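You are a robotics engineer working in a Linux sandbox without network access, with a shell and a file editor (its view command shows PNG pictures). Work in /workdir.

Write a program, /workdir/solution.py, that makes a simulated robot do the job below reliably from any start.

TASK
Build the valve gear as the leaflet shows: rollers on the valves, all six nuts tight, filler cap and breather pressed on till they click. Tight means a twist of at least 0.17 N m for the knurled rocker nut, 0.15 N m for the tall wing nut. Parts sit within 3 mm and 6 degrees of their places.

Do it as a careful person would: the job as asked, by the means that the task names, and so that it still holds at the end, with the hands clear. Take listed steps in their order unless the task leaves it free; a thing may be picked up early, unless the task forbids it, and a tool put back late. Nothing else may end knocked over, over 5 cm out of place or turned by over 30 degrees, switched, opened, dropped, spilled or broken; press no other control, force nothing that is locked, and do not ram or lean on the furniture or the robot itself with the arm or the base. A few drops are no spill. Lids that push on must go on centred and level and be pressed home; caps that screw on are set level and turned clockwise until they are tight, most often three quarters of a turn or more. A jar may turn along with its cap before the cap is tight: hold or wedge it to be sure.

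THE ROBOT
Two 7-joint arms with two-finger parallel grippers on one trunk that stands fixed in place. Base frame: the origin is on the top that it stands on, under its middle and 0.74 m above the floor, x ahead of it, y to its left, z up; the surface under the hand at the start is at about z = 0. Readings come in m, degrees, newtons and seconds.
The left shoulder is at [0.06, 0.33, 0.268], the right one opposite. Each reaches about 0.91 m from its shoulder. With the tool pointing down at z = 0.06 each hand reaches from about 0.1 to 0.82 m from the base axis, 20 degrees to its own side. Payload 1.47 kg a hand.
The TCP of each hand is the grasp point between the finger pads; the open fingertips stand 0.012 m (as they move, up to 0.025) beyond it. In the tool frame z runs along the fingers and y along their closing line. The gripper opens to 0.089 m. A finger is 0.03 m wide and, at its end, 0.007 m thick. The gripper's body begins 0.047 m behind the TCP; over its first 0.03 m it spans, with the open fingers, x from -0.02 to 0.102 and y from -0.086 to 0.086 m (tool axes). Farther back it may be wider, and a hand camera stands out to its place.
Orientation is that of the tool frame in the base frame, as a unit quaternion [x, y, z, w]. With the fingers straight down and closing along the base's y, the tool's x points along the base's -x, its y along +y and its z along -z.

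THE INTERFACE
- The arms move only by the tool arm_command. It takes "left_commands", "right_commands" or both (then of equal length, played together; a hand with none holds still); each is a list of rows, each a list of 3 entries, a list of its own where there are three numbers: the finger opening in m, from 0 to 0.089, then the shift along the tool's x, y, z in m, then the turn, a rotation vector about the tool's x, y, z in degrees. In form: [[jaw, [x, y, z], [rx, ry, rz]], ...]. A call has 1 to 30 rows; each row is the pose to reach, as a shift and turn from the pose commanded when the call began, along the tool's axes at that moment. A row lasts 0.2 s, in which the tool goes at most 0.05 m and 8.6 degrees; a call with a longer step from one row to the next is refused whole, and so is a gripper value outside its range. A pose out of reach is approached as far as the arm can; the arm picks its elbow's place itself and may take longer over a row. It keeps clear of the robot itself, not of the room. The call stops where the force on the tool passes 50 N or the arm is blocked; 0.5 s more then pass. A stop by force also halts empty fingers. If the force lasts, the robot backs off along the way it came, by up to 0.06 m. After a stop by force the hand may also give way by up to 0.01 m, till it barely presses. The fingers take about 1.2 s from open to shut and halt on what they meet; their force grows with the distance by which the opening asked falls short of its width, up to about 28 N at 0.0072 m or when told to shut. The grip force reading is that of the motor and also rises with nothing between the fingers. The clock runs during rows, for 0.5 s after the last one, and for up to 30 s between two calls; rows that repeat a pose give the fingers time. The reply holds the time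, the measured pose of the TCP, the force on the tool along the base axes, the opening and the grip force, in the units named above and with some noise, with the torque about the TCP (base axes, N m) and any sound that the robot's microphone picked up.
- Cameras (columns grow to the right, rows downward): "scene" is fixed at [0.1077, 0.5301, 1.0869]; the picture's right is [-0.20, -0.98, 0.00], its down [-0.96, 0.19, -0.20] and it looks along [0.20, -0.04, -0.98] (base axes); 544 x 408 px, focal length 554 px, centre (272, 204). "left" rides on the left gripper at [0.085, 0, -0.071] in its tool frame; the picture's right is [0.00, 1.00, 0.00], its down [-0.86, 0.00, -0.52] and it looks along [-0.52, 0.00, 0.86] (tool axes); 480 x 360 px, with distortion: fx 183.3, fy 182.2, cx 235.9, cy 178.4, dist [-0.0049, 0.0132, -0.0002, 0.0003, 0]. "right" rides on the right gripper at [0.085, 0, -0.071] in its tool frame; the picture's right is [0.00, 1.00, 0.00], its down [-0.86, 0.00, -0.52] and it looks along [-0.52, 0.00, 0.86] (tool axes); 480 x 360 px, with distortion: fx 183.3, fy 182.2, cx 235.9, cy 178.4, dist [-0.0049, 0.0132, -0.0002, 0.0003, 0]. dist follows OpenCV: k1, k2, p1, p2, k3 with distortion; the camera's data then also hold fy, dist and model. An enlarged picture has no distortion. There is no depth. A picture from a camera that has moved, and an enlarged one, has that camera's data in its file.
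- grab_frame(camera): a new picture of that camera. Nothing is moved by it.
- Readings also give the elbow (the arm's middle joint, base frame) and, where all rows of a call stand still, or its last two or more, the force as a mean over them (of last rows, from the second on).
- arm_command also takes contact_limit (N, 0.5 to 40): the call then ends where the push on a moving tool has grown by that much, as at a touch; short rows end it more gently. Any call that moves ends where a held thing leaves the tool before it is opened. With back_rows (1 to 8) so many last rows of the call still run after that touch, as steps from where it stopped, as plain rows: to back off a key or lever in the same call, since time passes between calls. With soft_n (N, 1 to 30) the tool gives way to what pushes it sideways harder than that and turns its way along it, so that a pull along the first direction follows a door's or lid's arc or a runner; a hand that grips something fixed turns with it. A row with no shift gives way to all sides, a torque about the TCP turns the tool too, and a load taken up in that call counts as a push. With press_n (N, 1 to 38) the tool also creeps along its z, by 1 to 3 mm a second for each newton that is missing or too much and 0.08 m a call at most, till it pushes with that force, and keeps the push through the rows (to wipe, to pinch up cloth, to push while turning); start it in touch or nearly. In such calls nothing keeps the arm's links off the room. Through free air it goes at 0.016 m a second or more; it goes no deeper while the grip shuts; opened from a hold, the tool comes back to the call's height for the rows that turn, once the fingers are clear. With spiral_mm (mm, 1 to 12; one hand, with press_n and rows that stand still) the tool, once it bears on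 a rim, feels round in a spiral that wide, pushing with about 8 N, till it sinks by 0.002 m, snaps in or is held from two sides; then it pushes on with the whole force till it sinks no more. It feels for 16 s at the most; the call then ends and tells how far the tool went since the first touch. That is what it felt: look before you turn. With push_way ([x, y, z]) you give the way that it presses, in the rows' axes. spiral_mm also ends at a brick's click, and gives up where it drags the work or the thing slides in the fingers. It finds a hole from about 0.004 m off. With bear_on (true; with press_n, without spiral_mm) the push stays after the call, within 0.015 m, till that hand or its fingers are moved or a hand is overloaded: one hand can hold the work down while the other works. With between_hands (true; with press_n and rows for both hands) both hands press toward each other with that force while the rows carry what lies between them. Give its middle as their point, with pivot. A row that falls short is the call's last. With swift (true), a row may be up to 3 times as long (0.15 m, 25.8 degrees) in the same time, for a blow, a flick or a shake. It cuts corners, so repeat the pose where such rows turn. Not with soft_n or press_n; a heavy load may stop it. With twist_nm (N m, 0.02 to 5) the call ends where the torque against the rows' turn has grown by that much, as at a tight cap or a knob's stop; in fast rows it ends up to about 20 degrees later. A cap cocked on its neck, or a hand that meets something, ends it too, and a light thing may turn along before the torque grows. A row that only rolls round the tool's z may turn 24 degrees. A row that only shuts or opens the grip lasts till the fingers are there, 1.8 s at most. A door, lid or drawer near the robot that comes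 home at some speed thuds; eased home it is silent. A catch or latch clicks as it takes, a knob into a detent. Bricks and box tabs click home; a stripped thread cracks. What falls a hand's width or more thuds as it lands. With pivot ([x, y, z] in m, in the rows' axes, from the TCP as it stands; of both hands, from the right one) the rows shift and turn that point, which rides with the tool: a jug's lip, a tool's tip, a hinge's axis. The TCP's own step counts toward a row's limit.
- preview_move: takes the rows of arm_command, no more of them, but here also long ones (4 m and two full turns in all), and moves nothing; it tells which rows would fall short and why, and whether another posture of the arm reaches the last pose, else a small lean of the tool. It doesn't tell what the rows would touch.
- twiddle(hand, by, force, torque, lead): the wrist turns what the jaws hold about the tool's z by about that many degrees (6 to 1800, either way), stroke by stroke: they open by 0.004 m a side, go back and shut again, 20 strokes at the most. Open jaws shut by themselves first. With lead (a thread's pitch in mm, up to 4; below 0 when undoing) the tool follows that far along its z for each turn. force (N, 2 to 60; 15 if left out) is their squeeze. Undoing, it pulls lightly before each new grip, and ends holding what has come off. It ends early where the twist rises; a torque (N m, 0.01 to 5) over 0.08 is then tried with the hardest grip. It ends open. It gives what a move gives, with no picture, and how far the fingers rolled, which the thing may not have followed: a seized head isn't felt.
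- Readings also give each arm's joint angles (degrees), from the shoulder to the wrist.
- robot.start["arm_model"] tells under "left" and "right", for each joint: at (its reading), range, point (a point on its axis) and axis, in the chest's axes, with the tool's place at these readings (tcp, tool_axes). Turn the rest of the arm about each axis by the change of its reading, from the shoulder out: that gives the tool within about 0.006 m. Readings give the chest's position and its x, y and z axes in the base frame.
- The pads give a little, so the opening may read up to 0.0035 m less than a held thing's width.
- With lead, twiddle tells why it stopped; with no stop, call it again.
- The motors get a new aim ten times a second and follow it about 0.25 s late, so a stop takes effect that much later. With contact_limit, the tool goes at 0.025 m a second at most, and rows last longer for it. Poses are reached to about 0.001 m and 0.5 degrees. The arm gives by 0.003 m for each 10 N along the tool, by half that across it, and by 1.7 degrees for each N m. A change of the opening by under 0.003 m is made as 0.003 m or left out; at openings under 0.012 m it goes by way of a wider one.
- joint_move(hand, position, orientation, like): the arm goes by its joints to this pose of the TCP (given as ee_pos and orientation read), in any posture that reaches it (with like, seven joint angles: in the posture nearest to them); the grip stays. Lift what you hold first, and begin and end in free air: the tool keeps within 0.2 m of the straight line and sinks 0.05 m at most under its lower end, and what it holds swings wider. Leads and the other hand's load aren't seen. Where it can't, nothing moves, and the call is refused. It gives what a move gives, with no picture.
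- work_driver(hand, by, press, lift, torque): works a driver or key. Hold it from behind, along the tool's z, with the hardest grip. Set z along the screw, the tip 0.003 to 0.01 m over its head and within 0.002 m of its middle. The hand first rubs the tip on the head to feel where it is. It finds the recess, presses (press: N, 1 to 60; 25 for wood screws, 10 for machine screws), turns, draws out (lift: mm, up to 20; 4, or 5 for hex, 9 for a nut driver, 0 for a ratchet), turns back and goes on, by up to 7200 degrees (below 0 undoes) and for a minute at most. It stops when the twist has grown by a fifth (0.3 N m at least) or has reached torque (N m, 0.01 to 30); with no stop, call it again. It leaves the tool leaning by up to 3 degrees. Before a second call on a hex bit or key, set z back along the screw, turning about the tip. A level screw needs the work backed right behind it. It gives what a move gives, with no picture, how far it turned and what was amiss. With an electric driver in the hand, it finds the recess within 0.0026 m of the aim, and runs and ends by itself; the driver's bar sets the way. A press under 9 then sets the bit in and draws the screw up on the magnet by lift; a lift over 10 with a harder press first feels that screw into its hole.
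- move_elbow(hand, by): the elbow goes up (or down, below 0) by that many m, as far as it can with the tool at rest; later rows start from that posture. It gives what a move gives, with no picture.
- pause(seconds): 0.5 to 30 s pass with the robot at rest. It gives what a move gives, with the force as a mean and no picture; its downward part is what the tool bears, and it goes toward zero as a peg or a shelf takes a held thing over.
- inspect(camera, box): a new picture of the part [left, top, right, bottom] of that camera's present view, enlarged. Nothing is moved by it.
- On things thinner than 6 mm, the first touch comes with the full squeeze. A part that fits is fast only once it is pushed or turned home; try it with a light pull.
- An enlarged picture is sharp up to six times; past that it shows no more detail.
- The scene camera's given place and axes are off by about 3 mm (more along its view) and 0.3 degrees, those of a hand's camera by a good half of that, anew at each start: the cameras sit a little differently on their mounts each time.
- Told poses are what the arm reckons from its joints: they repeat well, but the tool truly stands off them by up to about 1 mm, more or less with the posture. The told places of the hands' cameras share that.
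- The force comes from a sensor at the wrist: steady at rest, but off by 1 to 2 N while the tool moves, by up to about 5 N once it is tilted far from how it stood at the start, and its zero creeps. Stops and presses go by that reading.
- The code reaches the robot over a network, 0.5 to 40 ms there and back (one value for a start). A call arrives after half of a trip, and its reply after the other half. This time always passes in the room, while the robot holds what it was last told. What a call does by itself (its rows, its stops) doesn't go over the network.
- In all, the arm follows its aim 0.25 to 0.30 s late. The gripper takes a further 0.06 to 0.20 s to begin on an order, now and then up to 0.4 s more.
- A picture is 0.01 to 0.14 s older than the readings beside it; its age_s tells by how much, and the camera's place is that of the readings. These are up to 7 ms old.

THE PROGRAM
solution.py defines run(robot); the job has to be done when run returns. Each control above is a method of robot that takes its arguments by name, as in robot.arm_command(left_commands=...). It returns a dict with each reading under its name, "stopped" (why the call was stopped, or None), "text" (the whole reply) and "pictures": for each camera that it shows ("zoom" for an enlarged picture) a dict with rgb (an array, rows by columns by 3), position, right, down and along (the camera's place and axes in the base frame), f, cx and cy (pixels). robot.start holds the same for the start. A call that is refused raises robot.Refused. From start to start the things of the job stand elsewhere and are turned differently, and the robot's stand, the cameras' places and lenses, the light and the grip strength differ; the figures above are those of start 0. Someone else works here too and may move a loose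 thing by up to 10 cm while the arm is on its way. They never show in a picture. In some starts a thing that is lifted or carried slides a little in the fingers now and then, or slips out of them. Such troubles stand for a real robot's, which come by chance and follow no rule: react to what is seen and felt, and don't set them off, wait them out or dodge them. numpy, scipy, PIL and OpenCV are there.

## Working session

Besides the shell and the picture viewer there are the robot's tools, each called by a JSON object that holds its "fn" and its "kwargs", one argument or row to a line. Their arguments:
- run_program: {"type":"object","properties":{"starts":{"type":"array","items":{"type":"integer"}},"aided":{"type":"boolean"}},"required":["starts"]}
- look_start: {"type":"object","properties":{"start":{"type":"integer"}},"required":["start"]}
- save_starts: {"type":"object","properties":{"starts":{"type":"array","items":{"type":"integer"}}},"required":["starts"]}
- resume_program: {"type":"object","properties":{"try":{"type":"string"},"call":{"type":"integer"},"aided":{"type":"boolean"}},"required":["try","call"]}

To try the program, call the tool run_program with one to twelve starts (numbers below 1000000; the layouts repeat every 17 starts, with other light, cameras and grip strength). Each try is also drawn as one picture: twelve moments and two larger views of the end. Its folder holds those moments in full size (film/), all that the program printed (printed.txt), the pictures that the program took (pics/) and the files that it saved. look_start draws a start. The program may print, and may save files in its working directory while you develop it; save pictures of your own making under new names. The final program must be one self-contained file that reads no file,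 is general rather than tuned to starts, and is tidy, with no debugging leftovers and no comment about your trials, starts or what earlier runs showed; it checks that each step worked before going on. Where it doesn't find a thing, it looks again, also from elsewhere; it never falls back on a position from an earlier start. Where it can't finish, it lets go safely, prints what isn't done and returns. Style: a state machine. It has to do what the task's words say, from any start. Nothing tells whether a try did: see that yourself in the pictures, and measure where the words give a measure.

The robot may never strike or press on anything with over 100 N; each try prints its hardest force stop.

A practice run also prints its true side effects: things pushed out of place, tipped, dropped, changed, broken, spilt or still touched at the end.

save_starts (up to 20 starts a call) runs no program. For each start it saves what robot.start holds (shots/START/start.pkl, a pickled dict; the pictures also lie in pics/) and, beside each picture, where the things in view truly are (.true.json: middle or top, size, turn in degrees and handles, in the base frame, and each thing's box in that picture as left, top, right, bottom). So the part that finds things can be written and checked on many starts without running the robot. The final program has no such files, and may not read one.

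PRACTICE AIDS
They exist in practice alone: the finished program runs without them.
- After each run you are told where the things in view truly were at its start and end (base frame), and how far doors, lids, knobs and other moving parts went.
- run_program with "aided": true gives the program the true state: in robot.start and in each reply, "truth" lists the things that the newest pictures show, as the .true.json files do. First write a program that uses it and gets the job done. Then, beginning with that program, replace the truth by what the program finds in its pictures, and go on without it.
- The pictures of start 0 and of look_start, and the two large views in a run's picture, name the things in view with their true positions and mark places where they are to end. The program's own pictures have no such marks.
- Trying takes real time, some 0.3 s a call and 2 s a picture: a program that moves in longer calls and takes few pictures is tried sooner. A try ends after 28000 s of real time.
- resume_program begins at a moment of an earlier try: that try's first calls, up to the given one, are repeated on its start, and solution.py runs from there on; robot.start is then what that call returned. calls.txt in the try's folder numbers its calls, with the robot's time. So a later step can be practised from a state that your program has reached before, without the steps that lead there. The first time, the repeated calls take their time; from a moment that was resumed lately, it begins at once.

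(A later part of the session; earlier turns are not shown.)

View /workdir/runs/031_start106/film.png

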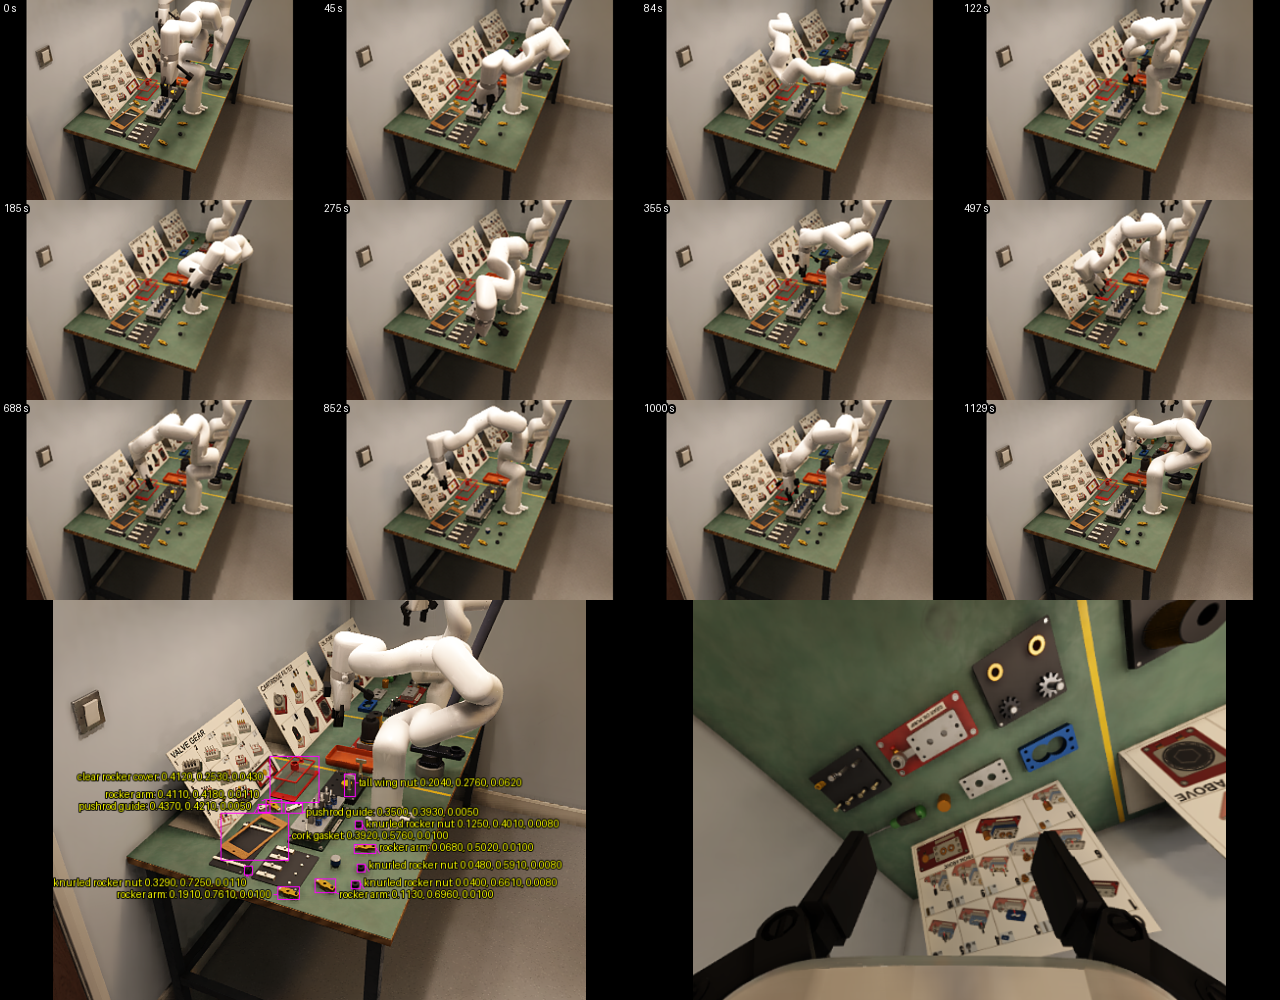

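```bash
cd /workdir; wc -l dev/src/*; cat dev/src/30_tables.py
```

```text
   100 dev/src/10_math.py
    39 dev/src/15_dbg.py
   230 dev/src/20_shapes.py
   199 dev/src/30_tables.py
   253 dev/src/40_vision.py
   179 dev/src/45_bench.py
   260 dev/src/47_search.py
   152 dev/src/50_arm.py
   264 dev/src/55_moves.py
   265 dev/src/60_plan.py
   563 dev/src/70_job.py
  2504 total


# ---------------------------------------------------------------- the things of the job (millimetres)
# A part's frame has its origin in the middle of its underside and z up as it is fitted.
# The station's frame is the head's: on the bench under its middle, the pushrods towards +x.

VALVES = (-60, -20, 20, 60)
END_STUDS = (-96, 96)
NUT_PITCH, NUT_THREAD, WING_PITCH = 1.25 * MM, 8 * MM, 1.0 * MM

ROD = Shape([drum(0, 0, 7.8, (0, 69), "steel")])
GUIDE = Shape([slab(0, 0, 16, 58, (0, 10), "cream", 4.2)],
              [(0, y, z, 9, side) for y in (-20, 20) for z, side in ((0, -1), (10, 1))])
ROCKER = Shape([block((-21, 30.5), (-7.5, 7.5), (6.2, 16), "gold", 2.5),
                *(block((-9.5, 9.5), (s * 7.5, s * 10.2), (0, 16), "gold") for s in (-1, 1)),
                *(block((-29.5, -21), (s * 4.5, s * 7.5), (6.8, 15.3), "gold") for s in (-1, 1)),
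                moved(shift(-25 * MM, 0, 11 * MM) @ turn(X, 90), drum(0, 0, 10, (-4.3, 4.3), "steel")),
                drum(25, 0, 8.2, (16, 19), "black")],
               [(0, 0, 16, 8.6, 1), (0, 0, 6.2, 8.6, -1)])
NUT = Shape([drum(0, 0, 22, (4, 14.8), "black"), drum(0, 0, 13.5, (0, 4), "black")],
            [(0, 0, 14.8, 9.3, 1), (0, 0, 0, 9, -1)], 1.2)
GASKET = Shape([*(block((s * 38.8, s * 47), (-76, 76), (0, 4), "cork") for s in (-1, 1)),
                *(block((-47, 47), (s * 76, s * 106), (0, 4), "cork") for s in (-1, 1))],
               [(0, y, z, 7, side) for y in END_STUDS for z, side in ((0, -1), (4, 1))], 2.5)
COVER = Shape([*(block((-47, 47), (s * 76.3, s * 106), (0, 4.4), "red") for s in (-1, 1)),
               *(block((s * 39.5, s * 47), (-76.3, 76.3), (0, 4.4), "red") for s in (-1, 1)),
               slab(0, 0, 84, 158, (5, 62), "clear"),
               *(block((s * 38, s * 43), (-79.8, 79.8), (59, 61.3), "red") for s in (-1, 1)),
               *(block((-38, 38), (s * 74.5, s * 79.8), (59, 61.3), "red") for s in (-1, 1)),
               drum(0, 0, 27.6, (63, 84.3), "red"),
               drum(0, -52, 19.7, (62, 64), "red"), drum(0, -52, 11.6, (64, 74.2), "red")],
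              [(0, y, 4.4, 7, 1) for y in END_STUDS] + [(0, 0, 84.3, 20, 1)], 2.5)
WING_NUT = Shape([drum(0, 0, 14, (0, 22.5), "steel"), drum(0, 0, 9.8, (22.5, 65), "steel"),
                  slab(0, 0, 37.5, 7.7, (65, 77), "steel", 2.5)])
CAP = Shape([drum(0, 0, 37.4, (1.5, 14.7), "yellow"), drum(0, 0, 34, (0, 1.5), "yellow")], [(0, 0, 0, 28, -1)])
BREATHER = Shape([drum(0, 0, 18.2, (0, 12), "black"), drum(0, 0, 27, (12, 28.4), "blue"),
                  drum(0, 0, 28.4, (28.4, 30.4), "steel"), drum(0, 0, 23.8, (32, 32.5), "steel")])

HEAD = Shape([slab(0, 0, 125, 233, (0, 5.5), "dark", 6), slab(0, 0, 96, 214, (5.5, 42.5), "dark", 8),
              slab(0, 0, 96, 214, (42.5, 50), "cream", 8),
              *(slab(0, y, 14.7, 14.7, (50, 83.8), "steel") for y in VALVES),
              *(drum(0, y, 8, (83.8, 106), "steel") for y in VALVES),
              *(drum(-25, y, 19.3, (50, 77), "blue") for y in VALVES),
              *(drum(-25, y, 21, (77, 79), "black") for y in VALVES),
              *(drum(-25, y, 6.5, (79, 83.2), "steel") for y in VALVES),
              *(drum(0, y, 5.6, (50, 74.3), "steel") for y in END_STUDS)],
             [(25, y, 50, 8.4, 1) for y in VALVES], 2.5)
HOLDER = Shape([slab(0, -222, 124, 156, (0, 22), "dark", 4)], step=3)
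TRAY = Shape([slab(5.5, 221.7, 139, 155.5, (0, 4), "dark", 4),
              *(slab(37.2, 222 + y, 53.7, 14.2, (4, 13.7), "cream") for y in VALVES),
              *(drum(37.2, 222 + y, 6.2, (13.7, 21), "steel") for y in VALVES),
              *(drum(-34, 222 + y, 6.2, (4, 11), "steel") for y in VALVES)], step=2.5)
RACK = Shape([slab(160.2, 185, 107.5, 223.5, (0, 4), "dark", 4),
              *(slab(160.2, 186 + y, 104.5, 10.5, (4, 11.5), "cream") for y in (-86, 86)),
              *(drum(160.2, 186 + y, 5.2, (4, 18), "steel") for y in END_STUDS)], step=2.5)
STATION = Shape(HEAD.list + HOLDER.list + TRAY.list, step=4)
LEAFLET = Shape([moved(turn(Y, 25), block((0, 6), (-219, 219), heights, "cream"))
                 for heights in ((0, 30), (30, 60), (60, 110), (110, 190), (190, 310))], step=10)
NEIGHBOURS = Shape([block((-70, 230), (-1100, -350), (0, 60), "dark"),
                    *(moved(shift(0.235, -0.72) @ turn(Y, 25), block((0, 6), (-380, 380), heights, "cream"))
                      for heights in ((0, 110), (110, 310)))], step=15)
BENCH_TOP = ((-0.34, -0.322), (0.36, 0.353))  # the corners (m) of this station's share of the bench
WALL = shift(0.41)


@dataclass(eq=False)
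class Grip:
    """Where the pads can pinch a part (mm): the middle of the closing line, the width there, the turns that take y
    to that line, and how far the fingertips may reach past it. A grip that costs 1 only serves to move the part."""
    middle: tuple
    width: float
    ways: list
    depth: float
    cost: float = 0.0


@dataclass(eq=False)
class Kind:
    """A kind of part and how it is fitted."""
    name: str
    shape: Shape
    tint: str
    seats: list  # where such parts are fitted, in the station's frame
    entry: float  # how high above its seat it meets the rim of its hole or the tip of its stud
    grips: list
    rests: list  # the ways it can lie
    leans: tuple  # by how many degrees it may lean on something
    twins: tuple = ()  # turns that leave it as it was
    is_round: bool = False
    homes: list = field(default_factory=list)  # where such parts stand ready, if they have a stand
    slant: float = 0.0  # how far the tool may lean from the part's axis while fitting it
    fall: float = 0.0  # how far above its seat the fingers have to let go
    rolls: tuple = (0,)  # by how many degrees it may tip between the pads
    leeway: int = 0  # the gap (mm) that the open fingers keep from other things at the seat
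    plain: float = 0.5  # the share of its edges that show when it is there
    plain_fallen: float = 0.5  # the same when it lies on its side
    fastening: str = ""
    torque: float = 0.0

    @property
    def is_small(self):
        return self.shape.reach < 0.05

    @property
    def spins(self):
        """Whether it may be fitted turned any way about its own axis."""
        return self.is_round or self.torque > 0


def places(x, ys, z):
    return [shift(x * MM, y * MM, z * MM) for y in ys]


UPRIGHT, ON_SIDE, OTHER_SIDE, OVERTURNED = (turn(X, a) for a in (0, 90, -90, 180))
HALF_TURN = turn(Z, 180)
ANY_WAY, EITHER_WAY = [UPRIGHT, ON_SIDE, OVERTURNED], (HALF_TURN, OVERTURNED, HALF_TURN @ OVERTURNED)
ALL_ROUND = [turn(Z, a) for a in range(0, 360, 15)]
ACROSS_X, ACROSS_Y, ACROSS_Z = ALL_ROUND[6::12], ALL_ROUND[::12], [ON_SIDE, OTHER_SIDE]

RODS = Kind("pushrod", ROD, "steel", places(25, VALVES, 14.5), 0.0355,
            [Grip((0, 0, z), 7.8, ALL_ROUND, 7) for z in (62, 7)] + [Grip((0, 0, 34.5), 69, ACROSS_Z, 3.5, 1)],
            [ON_SIDE], (10, 20), (OVERTURNED,), True,
            homes=places(36, (-281, -241, -201, -161), 4.5), slant=57, plain=0.35, plain_fallen=0.58)
GUIDES = Kind("pushrod guide", GUIDE, "cream", places(25, (-40, 40), 50), 0.034,
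              [Grip((0, 0, 5), 58, ACROSS_Y, 3), Grip((0, 0, 5), 16, ACROSS_X, 3, 0.5),
               Grip((0, 0, 5), 10, ACROSS_Z, 6, 1)], [UPRIGHT, turn(Y, 90)], (18,), EITHER_WAY, slant=23)
ROCKERS = Kind("rocker", ROCKER, "gold", places(0, VALVES, 77.8), 0.0232,
               [Grip((0, 0, 10), 20.4, ACROSS_Y, 6), Grip((0.5, 0, 11), 60, ACROSS_X, 7, 1),
                Grip((0, 0, 11), 15, ACROSS_Y, 7, 1), Grip((0, 0, 8), 16, ACROSS_Z, 7, 1)],
               ANY_WAY + [OTHER_SIDE], (18,), slant=34)
NUTS = Kind("knurled nut", NUT, "black", places(0, VALVES, 94), 0.013,
            [Grip((0, 0, 9.5), 22, ALL_ROUND, 3.5), Grip((0, 0, 7.4), 14.8, ACROSS_Z, 7, 1)],
            ANY_WAY, (20, 40), is_round=True, fastening="twiddle", torque=0.17)
GASKETS = Kind("gasket", GASKET, "cork", places(0, [0], 50), 0.025,
               [Grip((x, 0, 2), 8.2, ACROSS_X, 3) for x in (-42.9, 42.9)], [UPRIGHT], (8, 20), EITHER_WAY,
               fall=0.016, rolls=(0, -6, 6, -13, 13, -21, 21), leeway=-2, plain=0.47)
COVERS = Kind("cover", COVER, "red", places(0, [0], 54), 0.021,
              [Grip((0, 0, 76), 27.6, ALL_ROUND, 8)], [UPRIGHT], (8,), slant=12, plain=0.4)
WING_NUTS = Kind("wing nut", WING_NUT, "steel", places(0, END_STUDS, 58.4), 0.0166,
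                 [Grip((0, 0, 73), 7.7, ACROSS_Y, 7), Grip((0, 0, 40), 9.8, ALL_ROUND, 7, 1),
                  Grip((0, 0, 14), 14, ALL_ROUND, 7, 1), Grip((0, 0, 38.5), 77, ACROSS_Z, 5, 1)],
                 [UPRIGHT, ON_SIDE], (10, 20), (HALF_TURN,), homes=places(-36, (-276, -166), 22),
                 plain=0.35, plain_fallen=0.48, fastening="strokes", torque=0.15)
BREATHERS = Kind("breather", BREATHER, "cream", places(0, [-52], 118.4), 0.011,
                 [Grip((0, 0, 23), 27, ALL_ROUND, 8), Grip((0, 0, 16.25), 32.5, ACROSS_Z, 7, 1)],
                 ANY_WAY, (15, 30), is_round=True, fastening="press")
CAPS = Kind("filler cap", CAP, "yellow", places(0, [0], 130.4), 0.009,
            [Grip((0, 0, 8.5), 37.4, ALL_ROUND, 5), Grip((0, 0, 7.75), 15.5, ACROSS_Z, 9, 1)],
            ANY_WAY, (15,), is_round=True, fastening="press")
LEAFLET_ORDER = (RODS, GUIDES, ROCKERS, NUTS, GASKETS, COVERS, WING_NUTS, BREATHERS, CAPS)


# ---------------------------------------------------------------- the gripper (tool frame)

CAMERA = pose((0.085, 0, -0.071), spin(Y * -31.2) @ spin(Z * 90))
WIDEST = 0.089


def fingertip(opening):
    """How far the fingertips stand beyond the TCP."""
    return np.sqrt(0.055 ** 2 - (opening / 2 - 0.009) ** 2) - 0.03


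def strut(a, b, width, thickness):
    """A link of the gripper between two points (y, z)."""
    (ya, za), (yb, zb) = a, b
    lean = np.degrees(np.arctan2(ya - yb, zb - za))
    return moved(shift(0, ya * MM, za * MM) @ turn(X, lean),
                 slab(0, 0, width, thickness, (-4, span(a, b) + 4), "black"))


@lru_cache(maxsize=None)
def gripper(opening_mm, shut_to_mm=None):
    """The gripper's solids; with shut_to_mm, all that its fingers sweep while they shut that far."""
    half, inner = opening_mm / 2, (opening_mm if shut_to_mm is None else shut_to_mm) / 2
    tip = fingertip(2 * inner * MM) / MM
    solids = [block((-24, 35), (-54, 54), (-150, -46), "steel"), block((-58, -24), (-35, 35), (-150, -78), "black"),
              drum(0, 0, 90, (-290, -150), "steel"), block((66, 103), (-20, 20), (-112, -54), "clear"),
              block((35, 70), (-20, 20), (-150, -95), "clear")]
    for s in (-1, 1):
        solids += [block((-15, 15), (s * inner, s * (half + 7)), (tip - 38, tip), "black"),
                   block((-8, 8), (s * (half + 7), s * (half + 13.5)), (tip - 45, tip - 10), "black"),
                   strut((s * (half + 8), tip - 44), (s * (half + 44), tip - 68), 22, 16),
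                   strut((s * (half + 8), tip - 44), (s * 20, -68), 26, 12)]
    return Solids.of(solids)


@lru_cache(maxsize=None)
def gripper_points(opening_mm, shut_to_mm):
    """Points (as columns) all over the gripper as it shuts, closest together on the fingers."""
    solids, points = gripper(opening_mm, shut_to_mm), []
    for frame, half in zip(solids.frames, solids.half):
        behind = max(0.0, -frame[2, 3] - 0.01)
        half = half + min(0.1 * behind, 2 * MM)
        ranges = [np.linspace(-h, h, 2 + int(2 * h / (4 * MM + 0.05 * behind))) for h in half]
        grid = np.stack(np.meshgrid(*ranges), -1).reshape(-1, 3)
        points.append(carry(frame, grid[(np.abs(grid) == half).any(1)]))
    points = np.vstack(points)
    return columns(points[solids.distance(points) < 8 * MM])
```

```bash
cd /workdir; cat dev/src/70_job.py
```

```text
# ---------------------------------------------------------------- the job

class State(Enum):
    GET_READY = auto()
    SEARCH = auto()
    IDENTIFY = auto()
    CHOOSE = auto()
    MEASURE = auto()
    PLAN = auto()
    PICK = auto()
    LAY_DOWN = auto()
    FIT = auto()
    FASTEN = auto()
    CHECK = auto()
    RECOVER = auto()
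    FINISH = auto()


PATIENCE = 20  # how many setbacks one part may take


class Job:
    """The state machine: each state is a method that does its step, checks it and names the next state."""

    def __init__(self, robot):
        self.bench = Bench([Chain(robot.start, side).foot for side in ("left", "right")])
        self.arm, self.idle_arm = Arm(robot, "left", self.bench), Arm(robot, "right", self.bench)
        self.steps = [(kind, seat) for kind in LEAFLET_ORDER for seat in kind.seats]
        self.part = self.stance = self.origin = self.lost_at = None
        self.to_seat, self.eyes = True, []  # whether the part is bound for its seat; where the bench was searched from
        self.searches = self.setbacks = self.retries = 0  # since a part was last found, fitted, picked

    @property
    def kind(self):
        return self.steps[0][0]

    @property
    def seat(self):
        return self.bench.station @ self.steps[0][1]

    @property
    def goal(self):
        """The chosen part's seat, or None if it is only to be moved."""
        return self.seat if self.to_seat else None

    def run(self, state=State.GET_READY):
        while state:
            say(f"{self.arm.reply['t']:.0f} cpu{_time.process_time():.0f} {state.name} {len(self.steps)} {self.part.kind.name if self.part else ''}")  #DBG
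            checkpoint(self, state)  #DBG
            try:
                state = getattr(self, state.name.lower())()
            except Trouble as trouble:
                say('TROUBLE', state.name, trouble)  #DBG
                self.setbacks += 1
                state = None if state is State.FINISH else State.RECOVER if self.setbacks < PATIENCE else State.FINISH
        if self.steps:
            left = Counter(kind.name for kind, _ in self.steps)
            print("Not done:", ", ".join(f"{name} ({count})" for name, count in left.items()))

    # -- finding the station and the parts

    def get_ready(self):
        arm, bench = self.arm, self.bench
        self.idle_arm.travel(shift(0.25, -0.6, 0.36) @ tool_down(150))
        for x, y in ((0.36, 0.3), (0.36, 0.05), (0.36, 0.52), (0.44, 0.2)):
            arm.travel(shift(x, y, 0.42) @ tool_down(180, 20))
            wide = arm.picture()
            station = find_station(wide)
            if station is not None:
                bench.station, bench.leaflet, arm.chain.wall = station, find_leaflet(wide, station), station @ WALL
                say('leaflet', show(bench.leaflet))  #DBG
                break
        else:
            raise Trouble("the head is not in sight")
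        bench.parts = [Part(kind, bench.station @ home) for kind in LEAFLET_ORDER for home in kind.homes]
        self.spot(wide, [COVERS, GASKETS])
        views = []
        for yaw in (180, 90, 0, 270):
            views.append(arm.look(corners(HEAD, bench.station), 0.27, 0.0, [v.eye for v in views[-1:]], yaw, at=HEAD))
        bench.station, arm.mount = calibrate(views, bench.station)
        say('calibrated', show(bench.station), (arm.mount[:3, 3] / MM).round(1))  #DBG
        for part, home in zip(bench.parts, (home for kind in LEAFLET_ORDER for home in kind.homes)):
            part.T = bench.station @ home
        return State.SEARCH

    def search(self):
        """Looks the bench over, each time from other places; after the first time, only till nothing is missing."""
        arm, bench, earlier = self.arm, self.bench, list(self.eyes)
        grid = carry(bench.station, box_of_shifts((340, 340, 0), 20) + 0.012 * Z)
        grid = grid[bench.within(grid) & bench.covers(grid) & (grid[:, 0] > -0.02)]
        grid = grid[HEAD.solids.at(bench.station).distance(grid) > 0]
        close = np.linalg.norm(grid[:, None] - grid, axis=2) < 0.13
        urge = np.ones(len(grid))
        if self.lost_at is not None:
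            urge += 20 * np.exp(-0.5 * (np.linalg.norm(grid - self.lost_at, axis=1) / 0.07) ** 2)
        self.searches, self.setbacks = self.searches + 1, self.setbacks + 1
        if self.searches > 1:
            bench.mirages = []
        while (close @ urge).max() > 2.5 and (not earlier or bench.missing()):
            i = np.argmax((close @ urge) * (1 - 0.5 * np.linalg.norm(grid - arm.T[:3, 3], axis=1)))
            targets = grid[close[i] & (urge > 0)]
            urge[close[i]] = np.maximum(0, urge[close[i]] - 0.35)
            try:
                picture = arm.look(np.vstack([targets, grid[i]]), 0.33, 0.06, earlier[-12:], opening=0.03)
            except Trouble:
                urge[close[i]] = 0
                continue
            self.eyes.append(picture.eye)
            self.spot(picture, self.sought())
            seen = np.ones(len(grid), bool)
            for offset in (0.03 * X, -0.03 * X, 0.03 * Y, -0.03 * Y):
                seen &= picture.inside(picture.project(grid + offset)) & ~picture.hand.hide(grid + offset, picture.eye)
            fixed = bench.solids(*bench.loose())
            urge[seen & ~fixed.hide(grid + 0.015 * Z, picture.eye)] = 0
        self.lost_at = None
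        if self.searches > 1 and bench.missing():
            self.search_station()
        return State.IDENTIFY

    def search_station(self):
        """Notes guesses at where a missing part is: on a stand, in its seat or somewhere on the head."""
        bench = self.bench
        picture = self.arm.look(corners(HEAD, bench.station), 0.25, 0.01, self.eyes[-1:], opening=0.03, at=HEAD)
        self.eyes.append(picture.eye)
        for kind in bench.missing():
            stands = [bench.station @ home for home in kind.homes] + ([self.seat] if kind is self.kind else [])
            guesses = guesses_on_head(picture, kind, bench) if kind.is_small else []
            for guess in guesses + [Part(kind, T, 0.7) for T in stands]:
                bench.note(guess)

    def sought(self, *also):
        """The kinds that an unknown thing may be: those that are missing, and small ones that may have been moved."""
        return [kind for kind in LEAFLET_ORDER if kind in (*also, *self.bench.missing())
                or kind.is_small and not kind.homes and self.bench.loose(kind)]

    def spot(self, picture, kinds):
        """Notes the parts that a picture just taken shows, enlarging each small thing to tell what it is."""
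        bench, tried, more = self.bench, [], True
        while more:
            more = False
            for pixel, length, choice in list(sightings(picture, bench, kinds)):
                point = picture.on_level(pixel, 0.01)
                if (not choice or not bench.covers(point[None])[0]
                        or any(span(pixel, at) < 4 and set(choice) <= set(others) for at, others in tried)):
                    continue
                tried.append((pixel, choice))
                view = self.arm.picture(point[None], length / 2 * MM + 0.02) if choice[0].is_small else picture
                part = recognised([view], choice, point, length, bench, bench.solids(*bench.unsure()))
                more |= bench.note(part) and part.is_sure

    def identify(self):
        """While a part is missing, takes a close look at the things that may be it."""
        bench = self.bench
        say('known:', *(f'{p.kind.name[-5:]} {(p.centre / MM).round().astype(int).tolist()} {p.clarity:.2f};' for p in bench.loose() if not p.kind.homes))  #DBG
        doubtful = [part for part in bench.loose() if not part.is_sure or not part.measured and not part.stands
                    and (bench.surplus(part.kind) > 0 or self.searches > 2)]
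        if bench.missing() and doubtful:
            self.examine(min(doubtful, key=lambda part: abs(part.clarity - 1) - 0.3 * (part.kind in bench.missing())))
            return State.IDENTIFY
        bench.parts = [part for part in bench.parts if part.is_sure]
        if bench.missing() and self.searches < 2:
            return State.SEARCH
        if not bench.loose(self.kind):
            raise Trouble(f"no {self.kind.name} is in sight")
        self.searches = 0
        return State.CHOOSE

    def choose(self):
        if not self.steps or self.setbacks >= PATIENCE:
            return State.FINISH
        parts = self.bench.loose(self.kind)
        if not parts:
            return State.SEARCH
        self.part = min(parts, key=lambda part: (span(part.centre, self.seat[:3, 3]) > 0.06,
                                                 part.setbacks - part.measured - part.clarity))
        self.to_seat = True
        return State.MEASURE

    def measure(self):
        """Finds the exact pose of the chosen part, and of the parts beside it."""
        kind = self.part.kind
        for part in [self.part] + self.bench.neighbours(self.part, 0.03):
            if not part.measured and (part is self.part or not part.stands):
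                self.examine(part)
            if self.part not in self.bench.loose(kind):
                return State.CHOOSE
        return State.PLAN

    def examine(self, part):
        """Fits a part to close pictures from several sides. It may turn out to be another kind, or not to be there."""
        arm, bench, kind = self.arm, self.bench, part.kind
        others, pictures = bench.solids(part, *bench.unsure()), []

        def look(guess):
            pictures.append(arm.look(corners(guess.shape, guess.T), 0.17 + 1.2 * guess.shape.reach,
                                     0.015 if guess.is_sure else 0.03, [p.eye for p in pictures], at=part, opening=0.04))

        look(part)
        look(part)
        fit = standing_fit(pictures, part, others) if part.stands else full_fit(pictures, kind, part.centre, bench, others)
        say('  examined', kind.name, [p.name for p in pictures], fit, 'from', show(part.T))  #DBG
        found = Part(kind, tidied(kind, fit.T), fit.clarity(kind))
        if found.clarity < 1.2 and kind.is_small:
            other = recognised(pictures, [k for k in self.sought(kind) if k.is_small], part.centre, 50, bench, others)
            found = max(found, other, key=lambda guess: guess.clarity)
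        if found.is_sure and tilt_of(found.T) > 2:
            with suppress(Trouble):
                look(found)
            fit = polished(pictures, found.shape, [found.T], bench, others)
            found.T = tidied(found.kind, fit.T)
            say('  third view', pictures[-1].name, fit)  #DBG
        bench.forget(part)
        if found.is_sure and found.kind.is_small and not bench.can_lie(found): say('  impossible', found.kind.name, show(found.T), found.clarity)  #DBG
        if bench.is_known(found) or not found.is_sure or found.kind.is_small and not bench.can_lie(found):
            self.lost_at = part.centre if part.is_sure else self.lost_at
            return
        bench.mirages.pop()
        bench.parts.append(part)
        part.kind, part.clarity, part.measured = found.kind, found.clarity, True
        part.T = shift(z=max(0.0, -carry(found.T, found.shape.cloud)[:, 2].min())) @ found.T

    # -- taking a part

    def plan(self):
        """Chooses a grasp: straight to the seat if one serves, else by way of a free spot, else a neighbour first."""
        arm, bench, part = self.arm, self.bench, self.part
        if self.to_seat and sits(part.kind, part.T, self.seat) and (part.is_fast or not part.kind.fastening):
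            return self.next_step()
        if is_on_stud(part, self.goal):
            part.T = shift(*self.seat[:2, 3], part.T[2, 3]) @ turn(Z, yaw_of(part.T))
        beside = [other for other in bench.neighbours(part, 0.03) if other.measured]
        on_top = [other for other in beside if lies_on(other, part)]
        if not on_top:
            self.stance = at_part(arm, part, self.goal)
            if self.stance:
                self.to_seat = self.stance.to_seat
                say('  plan', 'seat' if self.to_seat else 'move', show(self.stance.T), 'G', show(self.stance.G), 'w', self.stance.width, 'open', self.stance.opening, round(self.stance.cost, 1))  #DBG
                return State.PICK
        part.setbacks, part.measured = part.setbacks + 1, False
        if not beside or part.setbacks > 3:
            raise Trouble(f"no grasp reaches the {part.kind.name}")
        self.part, self.to_seat = (on_top or beside)[0], False
        return State.MEASURE

    def pick(self):
        arm, bench, part, grasp = self.arm, self.bench, self.part, self.stance
        bench.failed_tools.append(grasp.T)
        stays, (above, *then) = is_on_stud(part, self.goal), pick_path(part, self.goal, grasp.T)
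        arm.travel(above, then, grasp.opening, grasp.bend)
        picture, others = arm.picture(corners(part.shape, part.T), 0.015), bench.solids(part)
        start = slide([picture], part.shape, part.T, box_of_shifts((2, 2, 0), 1), 0.8, others)
        fit = Fit.of([picture], part.shape, start, stiffness((1.5, 1.5, 0.3, 0.1, 0.1, 1.5)), others, prior=part.T)
        say('  pre-grasp', picture.name, fit, ((fit.T[:3, 3] - part.T[:3, 3]) / MM).round(1))  #DBG
        part.measured = False
        if fit.edges < part.kind.plain - 0.1:
            bench.failed_tools.pop()
            raise Trouble(f"the {part.kind.name} is no longer where it was")
        tool, part.T = fit.T @ inverse(part.T) @ grasp.T, fit.T
        arm.go(shift(z=0.012) @ lifted(tool, 0.015))
        if not arm.feel(lifted(tool, 0.015), 5, 0.004):
            arm.feel(tool, 5, 0.003)
        if arm.off(tool) > 0.003:
            raise Trouble(f"the fingers were stopped {arm.off(tool):.3f} m short of the {part.kind.name}")
        arm.jaw(0.0)
        say('  gripped', arm.width, arm.force, ((arm.T[:3, 3] - tool[:3, 3]) / MM).round(1))  #DBG
        if not grasp.width - 0.005 < arm.width < grasp.width + (0.003 if self.to_seat else 0.007):
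            part.setbacks += arm.width < 0.002
            raise Trouble(f"the fingers did not close on the {part.kind.name}")
        hold = inverse(arm.T) @ tool @ inverse(grasp.G)
        hold[1, 3] = inverse(grasp.G)[1, 3]
        arm.load, arm.hold, arm.held_width = part, hold, grasp.width
        self.origin, self.retries = part.T, 0
        if stays:
            return State.FASTEN
        if arm.feel(shift(z=0.03) @ arm.aim, 12, 0.004):
            raise Trouble(f"the {part.kind.name} did not come up")
        bench.failed_tools.pop()
        arm.go(shift(z=0.025) @ arm.aim)
        self.measure_hold()
        return State.FIT if self.to_seat else State.LAY_DOWN

    def measure_hold(self, margin=0.015):
        """Finds how the part sits in the fingers, which it may have slid in; gives the picture."""
        arm, part = self.arm, self.arm.load
        shape, others = part.shape, self.bench.solids(part)
        if arm.width < arm.held_width - 0.0055:
            raise Trouble(f"the {part.kind.name} has slipped")
< truncated 40 characters >ape, part.T), margin)
        fit = Fit.of([picture], shape, part.T, stiffness((0.6, 0.2, 0.3, 0.2, 0.2, 0.5), arm.T), others)
        poses = [about_centre(shape, part.T, arm.T[:3, 1] * a) for a in (0, -6, 6, -14, 14, -25, 25, -40, 40)]
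        poses = best_shifts([picture], shape, poses, box_of_shifts((12, 0, 12), 1.5, arm.T), 1.2, others, 2)
        pads = arm.T @ shift(z=fingertip(arm.width) - 0.003)
        slid = best_of([Fit.of([picture], shape, T, stiffness((4, 0.4, 4, 1, 8, 2), arm.T), others) for T in poses]
                       + [Fit.of([picture], shape, pads @ turn(X, a) @ inverse(pads) @ part.T,
                                 stiffness((3, 1, 3, 3, 6, 3), arm.T), others,
                                 tolerances=(4, 4, 3, 3, 2, 2, 1.5, 1, 0.7, 0.5)) for a in part.kind.rolls])
        say('  true', true_of(picture, part))  #DBG
        say('  hold', picture.name, *(f'{f} {((inverse(arm.T) @ f.T - arm.hold)[:3, 3] / MM).round(1)} {spin_of(inverse(arm.T) @ f.T @ inverse(arm.hold)).round(1)}' for f in (fit, slid)))  #DBG
        if slid.merit > fit.merit + (0 if fit.edges < min(part.kind.plain, slid.edges - 0.18) else 70):
            self.to_seat &= part.stands or span(spin_of(slid.T @ inverse(fit.T))) < 12
            fit = slid
        if fit.edges < part.kind.plain - 0.2:
            raise Trouble(f"the {part.kind.name} does not show in the fingers")
        arm.hold, part.T = inverse(arm.T) @ fit.T, fit.T
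        return picture

    def let_go(self, opening, rise=0.05):
        """Opens the fingers and draws them up gently, giving way to what they then bear on."""
        arm, top = self.arm, self.arm.aim[2, 3] + rise
        arm.load = None
        arm.jaw(opening)
        for _ in range(4):
            arm.go(pose(arm.T[:3, 3] + np.clip(arm.force, -3, 3) * (1, 1, 0) * 0.1 * MM, arm.aim[:3, :3]))
            if not arm.feel(raised(arm.aim, top), 8, 0.005):
                return
            say('  caught', show(arm.T), arm.force)  #DBG
        raise Trouble("the fingers are caught")

    def lay_down(self):
        """Lays the part on a free spot, to take it better from there."""
        arm, part, found = self.arm, self.arm.load, at_rest(self.arm)
        if not found:
            raise Trouble(f"there is no place to lay the {part.kind.name}")
        self.bench.failed_tools.append(found.T)
        arm.travel(shift(z=0.04) @ found.T, [found.T])
        arm.feel(shift(z=-0.002) @ found.T, 3, 0.003)
        say('  laid', show(part.T), arm.force)  #DBG
        self.bench.failed_tools.pop()
        part.T, part.moves = self.bench.levelled(part.shape, part.T), part.moves + 1
        self.setbacks += 1
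        self.let_go(found.opening)
        return State.CHOOSE

    # -- fitting a part

    def fit(self):
        """Lines the part up over its seat by sight and lowers it until it bears."""
        arm, bench, part, kind = self.arm, self.bench, self.part, self.kind
        if self.retries:
            self.measure_hold()
        self.stance = at_seat(arm, kind, self.seat, inverse(arm.hold), arm.held_width, Relief(bench.solids(part)), 3 * MM)
        if not self.stance:
            return State.LAY_DOWN
        path = seat_path(kind, self.stance.T)
        arm.travel(path[0], path[1:])
        seat, arm.sounds = self.seat, ""
        for _ in range(1 if kind.fall else 2):
            seat = self.line_up(seat)
            arm.feel(shift(z=kind.fall or -0.002) @ seat @ inverse(arm.hold), 6)
            say(f'  lowered to {(part.T[2, 3] - seat[2, 3]) / MM:.1f}', arm.force, arm.reply['left_torque'], (arm.reply['stopped'] or '')[:40])  #DBG
            if self.is_threaded(seat) if kind.fall else self.goes_in(seat):
                return State.FASTEN
            arm.go(shift(z=max(0.004, seat[2, 3] + kind.entry + 0.006 - part.T[2, 3])) @ arm.aim, step=0.01)
        raise Trouble(f"the {kind.name} does not go home")

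    def goes_in(self, seat):
        """Whether the part is in its hole or on its stud; where it bears on the rim, feels round for the way in."""
        kind, wiggle = self.kind, np.linspace(0.5, 2.5, 25) * np.sin(np.linspace(0, 6 * np.pi, 25))
        wanted = seat[2, 3] + (kind.entry - 0.002 if kind.fastening else 0.002)
        for options in [{"spiral_mm": 3}] + ([] if kind.is_round else [{"turns": wiggle}]):
            if self.part.T[2, 3] > wanted:
                self.arm.push(6, **options)
                say(f'  {list(options)[0]} to {(self.part.T[2, 3] - seat[2, 3]) / MM:.1f}', self.arm.reply['stopped'], self.arm.force)  #DBG
        return self.part.T[2, 3] < wanted

    def is_threaded(self, seat):
        """Whether both holes of the gasket are on their studs. It gives way in the pads, so only a look tells."""
        self.measure_hold()
        say('  holes', ((carry(self.part.T, np.outer(END_STUDS, Y) * MM)[:, 2] - seat[2, 3]) / MM).round(1), self.arm.width)  #DBG
        return carry(self.part.T, np.outer(END_STUDS, Y) * MM)[:, 2].max() < seat[2, 3] + self.kind.entry - 0.0035

    def line_up(self, seat):
        """Brings the part just above its seat, measuring both in one picture; gives the seat as seen from there."""
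        arm, bench, part, kind = self.arm, self.bench, self.part, self.kind
        over = shift(z=kind.entry + 0.005)
        for _ in range(4):
            seat = nearest_likeness(kind, seat, part.T)
            tool = over @ seat @ inverse(arm.hold)
            arm.go(pose((*tool[:2, 3], max(tool[2, 3], arm.T[2, 3])), tool[:3, :3]), step=0.02)
            if arm.off(tool) > 0.003 and arm.feel(tool, 4, 0.004):
                arm.go(shift(z=0.01) @ arm.aim)
            picture = self.measure_hold(0.04)
            if not self.to_seat:
                raise Trouble(f"the {kind.name} has turned in the fingers")
            head = Fit.of([picture], HEAD, bench.station, stiffness((1.5, 1.5, 0.5, 0.15, 0.15, 0.2)), bench.solids(HEAD))
            seat = nearest_likeness(kind, head.T @ self.steps[0][1], part.T)
            error = np.abs(corners(part.shape, over @ seat) - corners(part.shape, part.T))[:, :2].max()
            say('  head', head, ((head.T - bench.station)[:3, 3] / MM).round(1), f'error {error / MM:.1f}')  #DBG
            if error < 0.003:
                arm.go(over @ seat @ inverse(arm.hold))
                return seat
        raise Trouble(f"the {kind.name} cannot be lined up")

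    def fasten(self):
        """Makes the part fast or just lets it go; one that has to fall the last bit is then measured anew."""
        if self.kind.fastening:
            getattr(self, self.kind.fastening)()
        else:
            self.let_go(self.stance.opening)
        if self.kind.fall:
            self.part.T, self.setbacks = shift(z=-self.kind.fall / 2) @ self.part.T, self.setbacks + 1
            return State.CHOOSE
        return State.CHECK

    def twiddle(self):
        """Runs a knurled nut down its stud till it is tight, setting the hand to the nut's height now and then."""
        arm, part, bottom = self.arm, self.part, self.seat[2, 3]
        arm.load, height, grip = None, min(part.T[2, 3] - bottom, NUT_THREAD), self.kind.grips[0]
        above_nut = (grip.middle[2] - grip.depth) * MM + fingertip(grip.width * MM)
        for _ in range(12):
            reply = arm.call("twiddle", hand=arm.side, by=540, lead=NUT_PITCH / MM, torque=self.kind.torque + 0.05)
            say('  twiddle', show(arm.T), f'{((arm.T @ arm.hold)[2, 3] - self.seat[2, 3]) / MM:.1f}', reply.get('fingers rolled'), reply['stopped'], arm.sounds, arm.width)  #DBG
            height = max(0.0, height - NUT_PITCH * reply["fingers rolled"] / 360)
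            part.T = pose((*part.T[:2, 3], bottom + height), part.T[:3, :3])
            part.is_fast = "torque asked for" in (reply["stopped"] or "")
            if reply["stopped"]:
                break
            arm.go(shift(z=part.T[2, 3] + above_nut - arm.T[2, 3]) @ arm.aim, arm.width)
        self.let_go(max(self.stance.opening, arm.width))
        if not part.is_fast:
            raise Trouble(f"the {part.kind.name} does not get tight")

    def strokes(self):
        """Screws a wing nut down by half turns, taking the fingers off and back in between, till it is tight."""
        arm, part, axis = self.arm, self.part, self.arm.aim
        arm.load = None
        for _ in range(30):
            gone = wrap(spin_of(inverse(axis) @ arm.aim)[2] - 90) + 90
            if gone > 150:
                axis, gone = shift(z=-WING_PITCH / 2) @ axis, gone - 180
                arm.jaw(0.02)
                arm.rows([(0.02, (0, 0, -0.02), (0, 0, 0))] * 2)
                if arm.T[2, 3] < axis[2, 3] + 0.015:
                    break
                arm.rows([(0.02, (0, 0, 0), (0, 0, -19.9 * k)) for k in range(1, 10)])
                arm.go(axis @ turn(Z, gone))
                arm.jaw(0.0)
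            if arm.width < 0.003:
                break
            turns = np.linspace(0, min(180 - gone, 179.5), 10)[1:]
            reply = arm.rows([(0.0, (0, 0, WING_PITCH * a / 360), (0, 0, a)) for a in turns], twist_nm=0.1)
            say('  stroke', show(arm.T), f'{((arm.T @ arm.hold)[2, 3] - self.seat[2, 3]) / MM:.1f}', arm.force, arm.torque, (reply['stopped'] or '')[:60])  #DBG
            part.is_fast = bool(reply["stopped"]) and self.nip_up()
            part.T = arm.T @ arm.hold
            if part.is_fast:
                break
        self.let_go(0.02)
        if not part.is_fast:
            raise Trouble(f"the {part.kind.name} does not get tight")

    def nip_up(self):
        """Turns on in small steps; tells whether the twist at rest has passed that of a tight nut."""
        arm = self.arm
        for _ in range(10):
            arm.rows([(0.0, (0, 0, 0), (0, 0, min(k, 3))) for k in range(1, 7)])
            twist = arm.torque[2] + np.cross(arm.T[:3, 3] - self.seat[:3, 3], arm.force)[2]
            say('   nip', show(arm.T), arm.force, arm.torque, f'{twist:.3f}', arm.reply['stopped'], arm.sounds)  #DBG
            if arm.torque[2] > self.kind.torque + 0.06:
                return True
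        return False

    def press(self):
        """Presses the part on till it clicks: in the fingers and, if that does not do, with their shut tips."""
        arm, part = self.arm, self.part
        part.is_fast = self.clicks(15, 20, 25)
        part.T = pose((*part.T[:2, 3], self.seat[2, 3]), part.T[:3, :3])
        self.let_go(self.stance.opening, 0.04)
        if part.is_fast:
            return
        tips = pose(carry(part.T, (0, 0, part.shape.cloud[:, 2].max() + fingertip(0.0))), arm.aim[:3, :3])
        arm.jaw(0.0)
        arm.go(shift(z=0.016) @ tips)
        arm.feel(shift(z=-0.004) @ tips, 4)
        part.is_fast = arm.T[2, 3] < tips[2, 3] + 0.007 and self.clicks(25, 31, 37)
        arm.go(shift(z=0.04) @ arm.aim, step=0.015)
        if not part.is_fast:
            raise Trouble(f"the {part.kind.name} does not click")

    def clicks(self, *forces):
        """Presses down ever harder, till the click is heard; tells whether it was."""
        for force in forces:
            if "snap" not in self.arm.sounds:
                self.arm.push(force)
                say('  press', force, f'{(self.part.T[2, 3] - self.seat[2, 3]) / MM:.1f} {self.arm.T[2, 3] / MM:.1f}', self.arm.force, self.arm.sounds)  #DBG
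        return "snap" in self.arm.sounds

    def check(self):
        """Looks whether the part, now let go, sits in its place; if that is not plain, also from other sides."""
        arm, part, kind = self.arm, self.part, self.kind
        seat, others = nearest_likeness(kind, self.seat, part.T), self.bench.solids(part)
        part.T, pictures = seat, [arm.picture(corners(part.shape, seat), 0.02)]
        while True:
            slack = (1.5, 1.5, 1, 1, 1, 4) if len(pictures) == 1 else (3, 3, 3, 3, 3, 6)
            fit = Fit.of(pictures, part.shape, seat, stiffness(slack), others)
            say('  check', [p.name for p in pictures], fit, ((fit.T - seat)[:3, 3] / MM).round(1), true_of(pictures[-1], part))  #DBG
            if fit.edges > kind.plain - 0.05 and sits(kind, fit.T, seat):
                return self.next_step()
            if len(pictures) == 3:
                raise Trouble(f"the {kind.name} does not sit in its place")
            eyes = [picture.eye for picture in pictures]
            pictures.append(arm.look(corners(part.shape, seat), 0.17 + part.shape.reach, 0.015, eyes, at=part))

    def next_step(self):
        self.part.fitted, self.part, self.setbacks = True, None, 0
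        self.steps.pop(0)
        return State.CHOOSE

    # -- when a step has failed

    def recover(self):
        """Goes on with the part if it is still in the fingers; else takes the hand away and looks for the part."""
        arm, bench, part = self.arm, self.bench, self.arm.load
        if bench.station is None:
            return State.GET_READY
        if part:
            arm.jaw(0.0)
            say('  holding', arm.width, arm.sounds, show(arm.T))  #DBG
        if part and arm.width > 0.002:
            self.retries += 1
            if arm.T[2, 3] < 0.2 and arm.feel(shift(z=0.04) @ arm.aim, 12, 0.004):
                self.let_go(min(arm.width + 0.008, WIDEST))
                return State.CHOOSE
            is_sound = arm.width > arm.held_width - 0.0055
            return State.FIT if is_sound and self.to_seat and self.retries % 3 == 1 else State.LAY_DOWN
        arm.load = None
        if part:
            self.lose(part)
        elif self.part in bench.parts:
            self.part.setbacks += 0.5
            if self.part.setbacks > 2.5 and not self.part.stands and not self.part.is_fast:
                bench.forget(self.part)
        if arm.T[2, 3] < 0.2:
            if not part and arm.opening < 0.001 < arm.width:
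                arm.jaw(min(arm.width + 0.008, WIDEST))
            arm.feel(arm.aim @ shift(z=-0.04), 10, 0.005)
        return State.IDENTIFY if part else State.CHOOSE

    def lose(self, part):
        """Notes where a part that has left the fingers is to be looked for: first where it may have dropped straight in."""
        self.bench.parts.remove(part)
        self.bench.mirages, self.lost_at, self.part = [], part.centre * (1, 1, 0), None
        for T in (self.origin, nearest_likeness(part.kind, self.seat, part.T) if part.kind is self.kind else self.origin):
            if span(T[:2, 3], part.T[:2, 3]) < 0.04:
                self.bench.note(Part(part.kind, T, 1.0))

    def finish(self):
        """Puts down whatever is still in the fingers and takes the hand clear of the work."""
        arm = self.arm
        if arm.load:
            with suppress(Trouble):
                self.lay_down()
        if arm.load:
            with suppress(Trouble):
                arm.feel(shift(z=-arm.aim[2, 3]) @ arm.aim, 4, 0.005)
            self.let_go(min(arm.width + 0.012, WIDEST))
        arm.go(raised(arm.aim, 0.25))
        return None


def run(robot):
    Job(robot).run()
```

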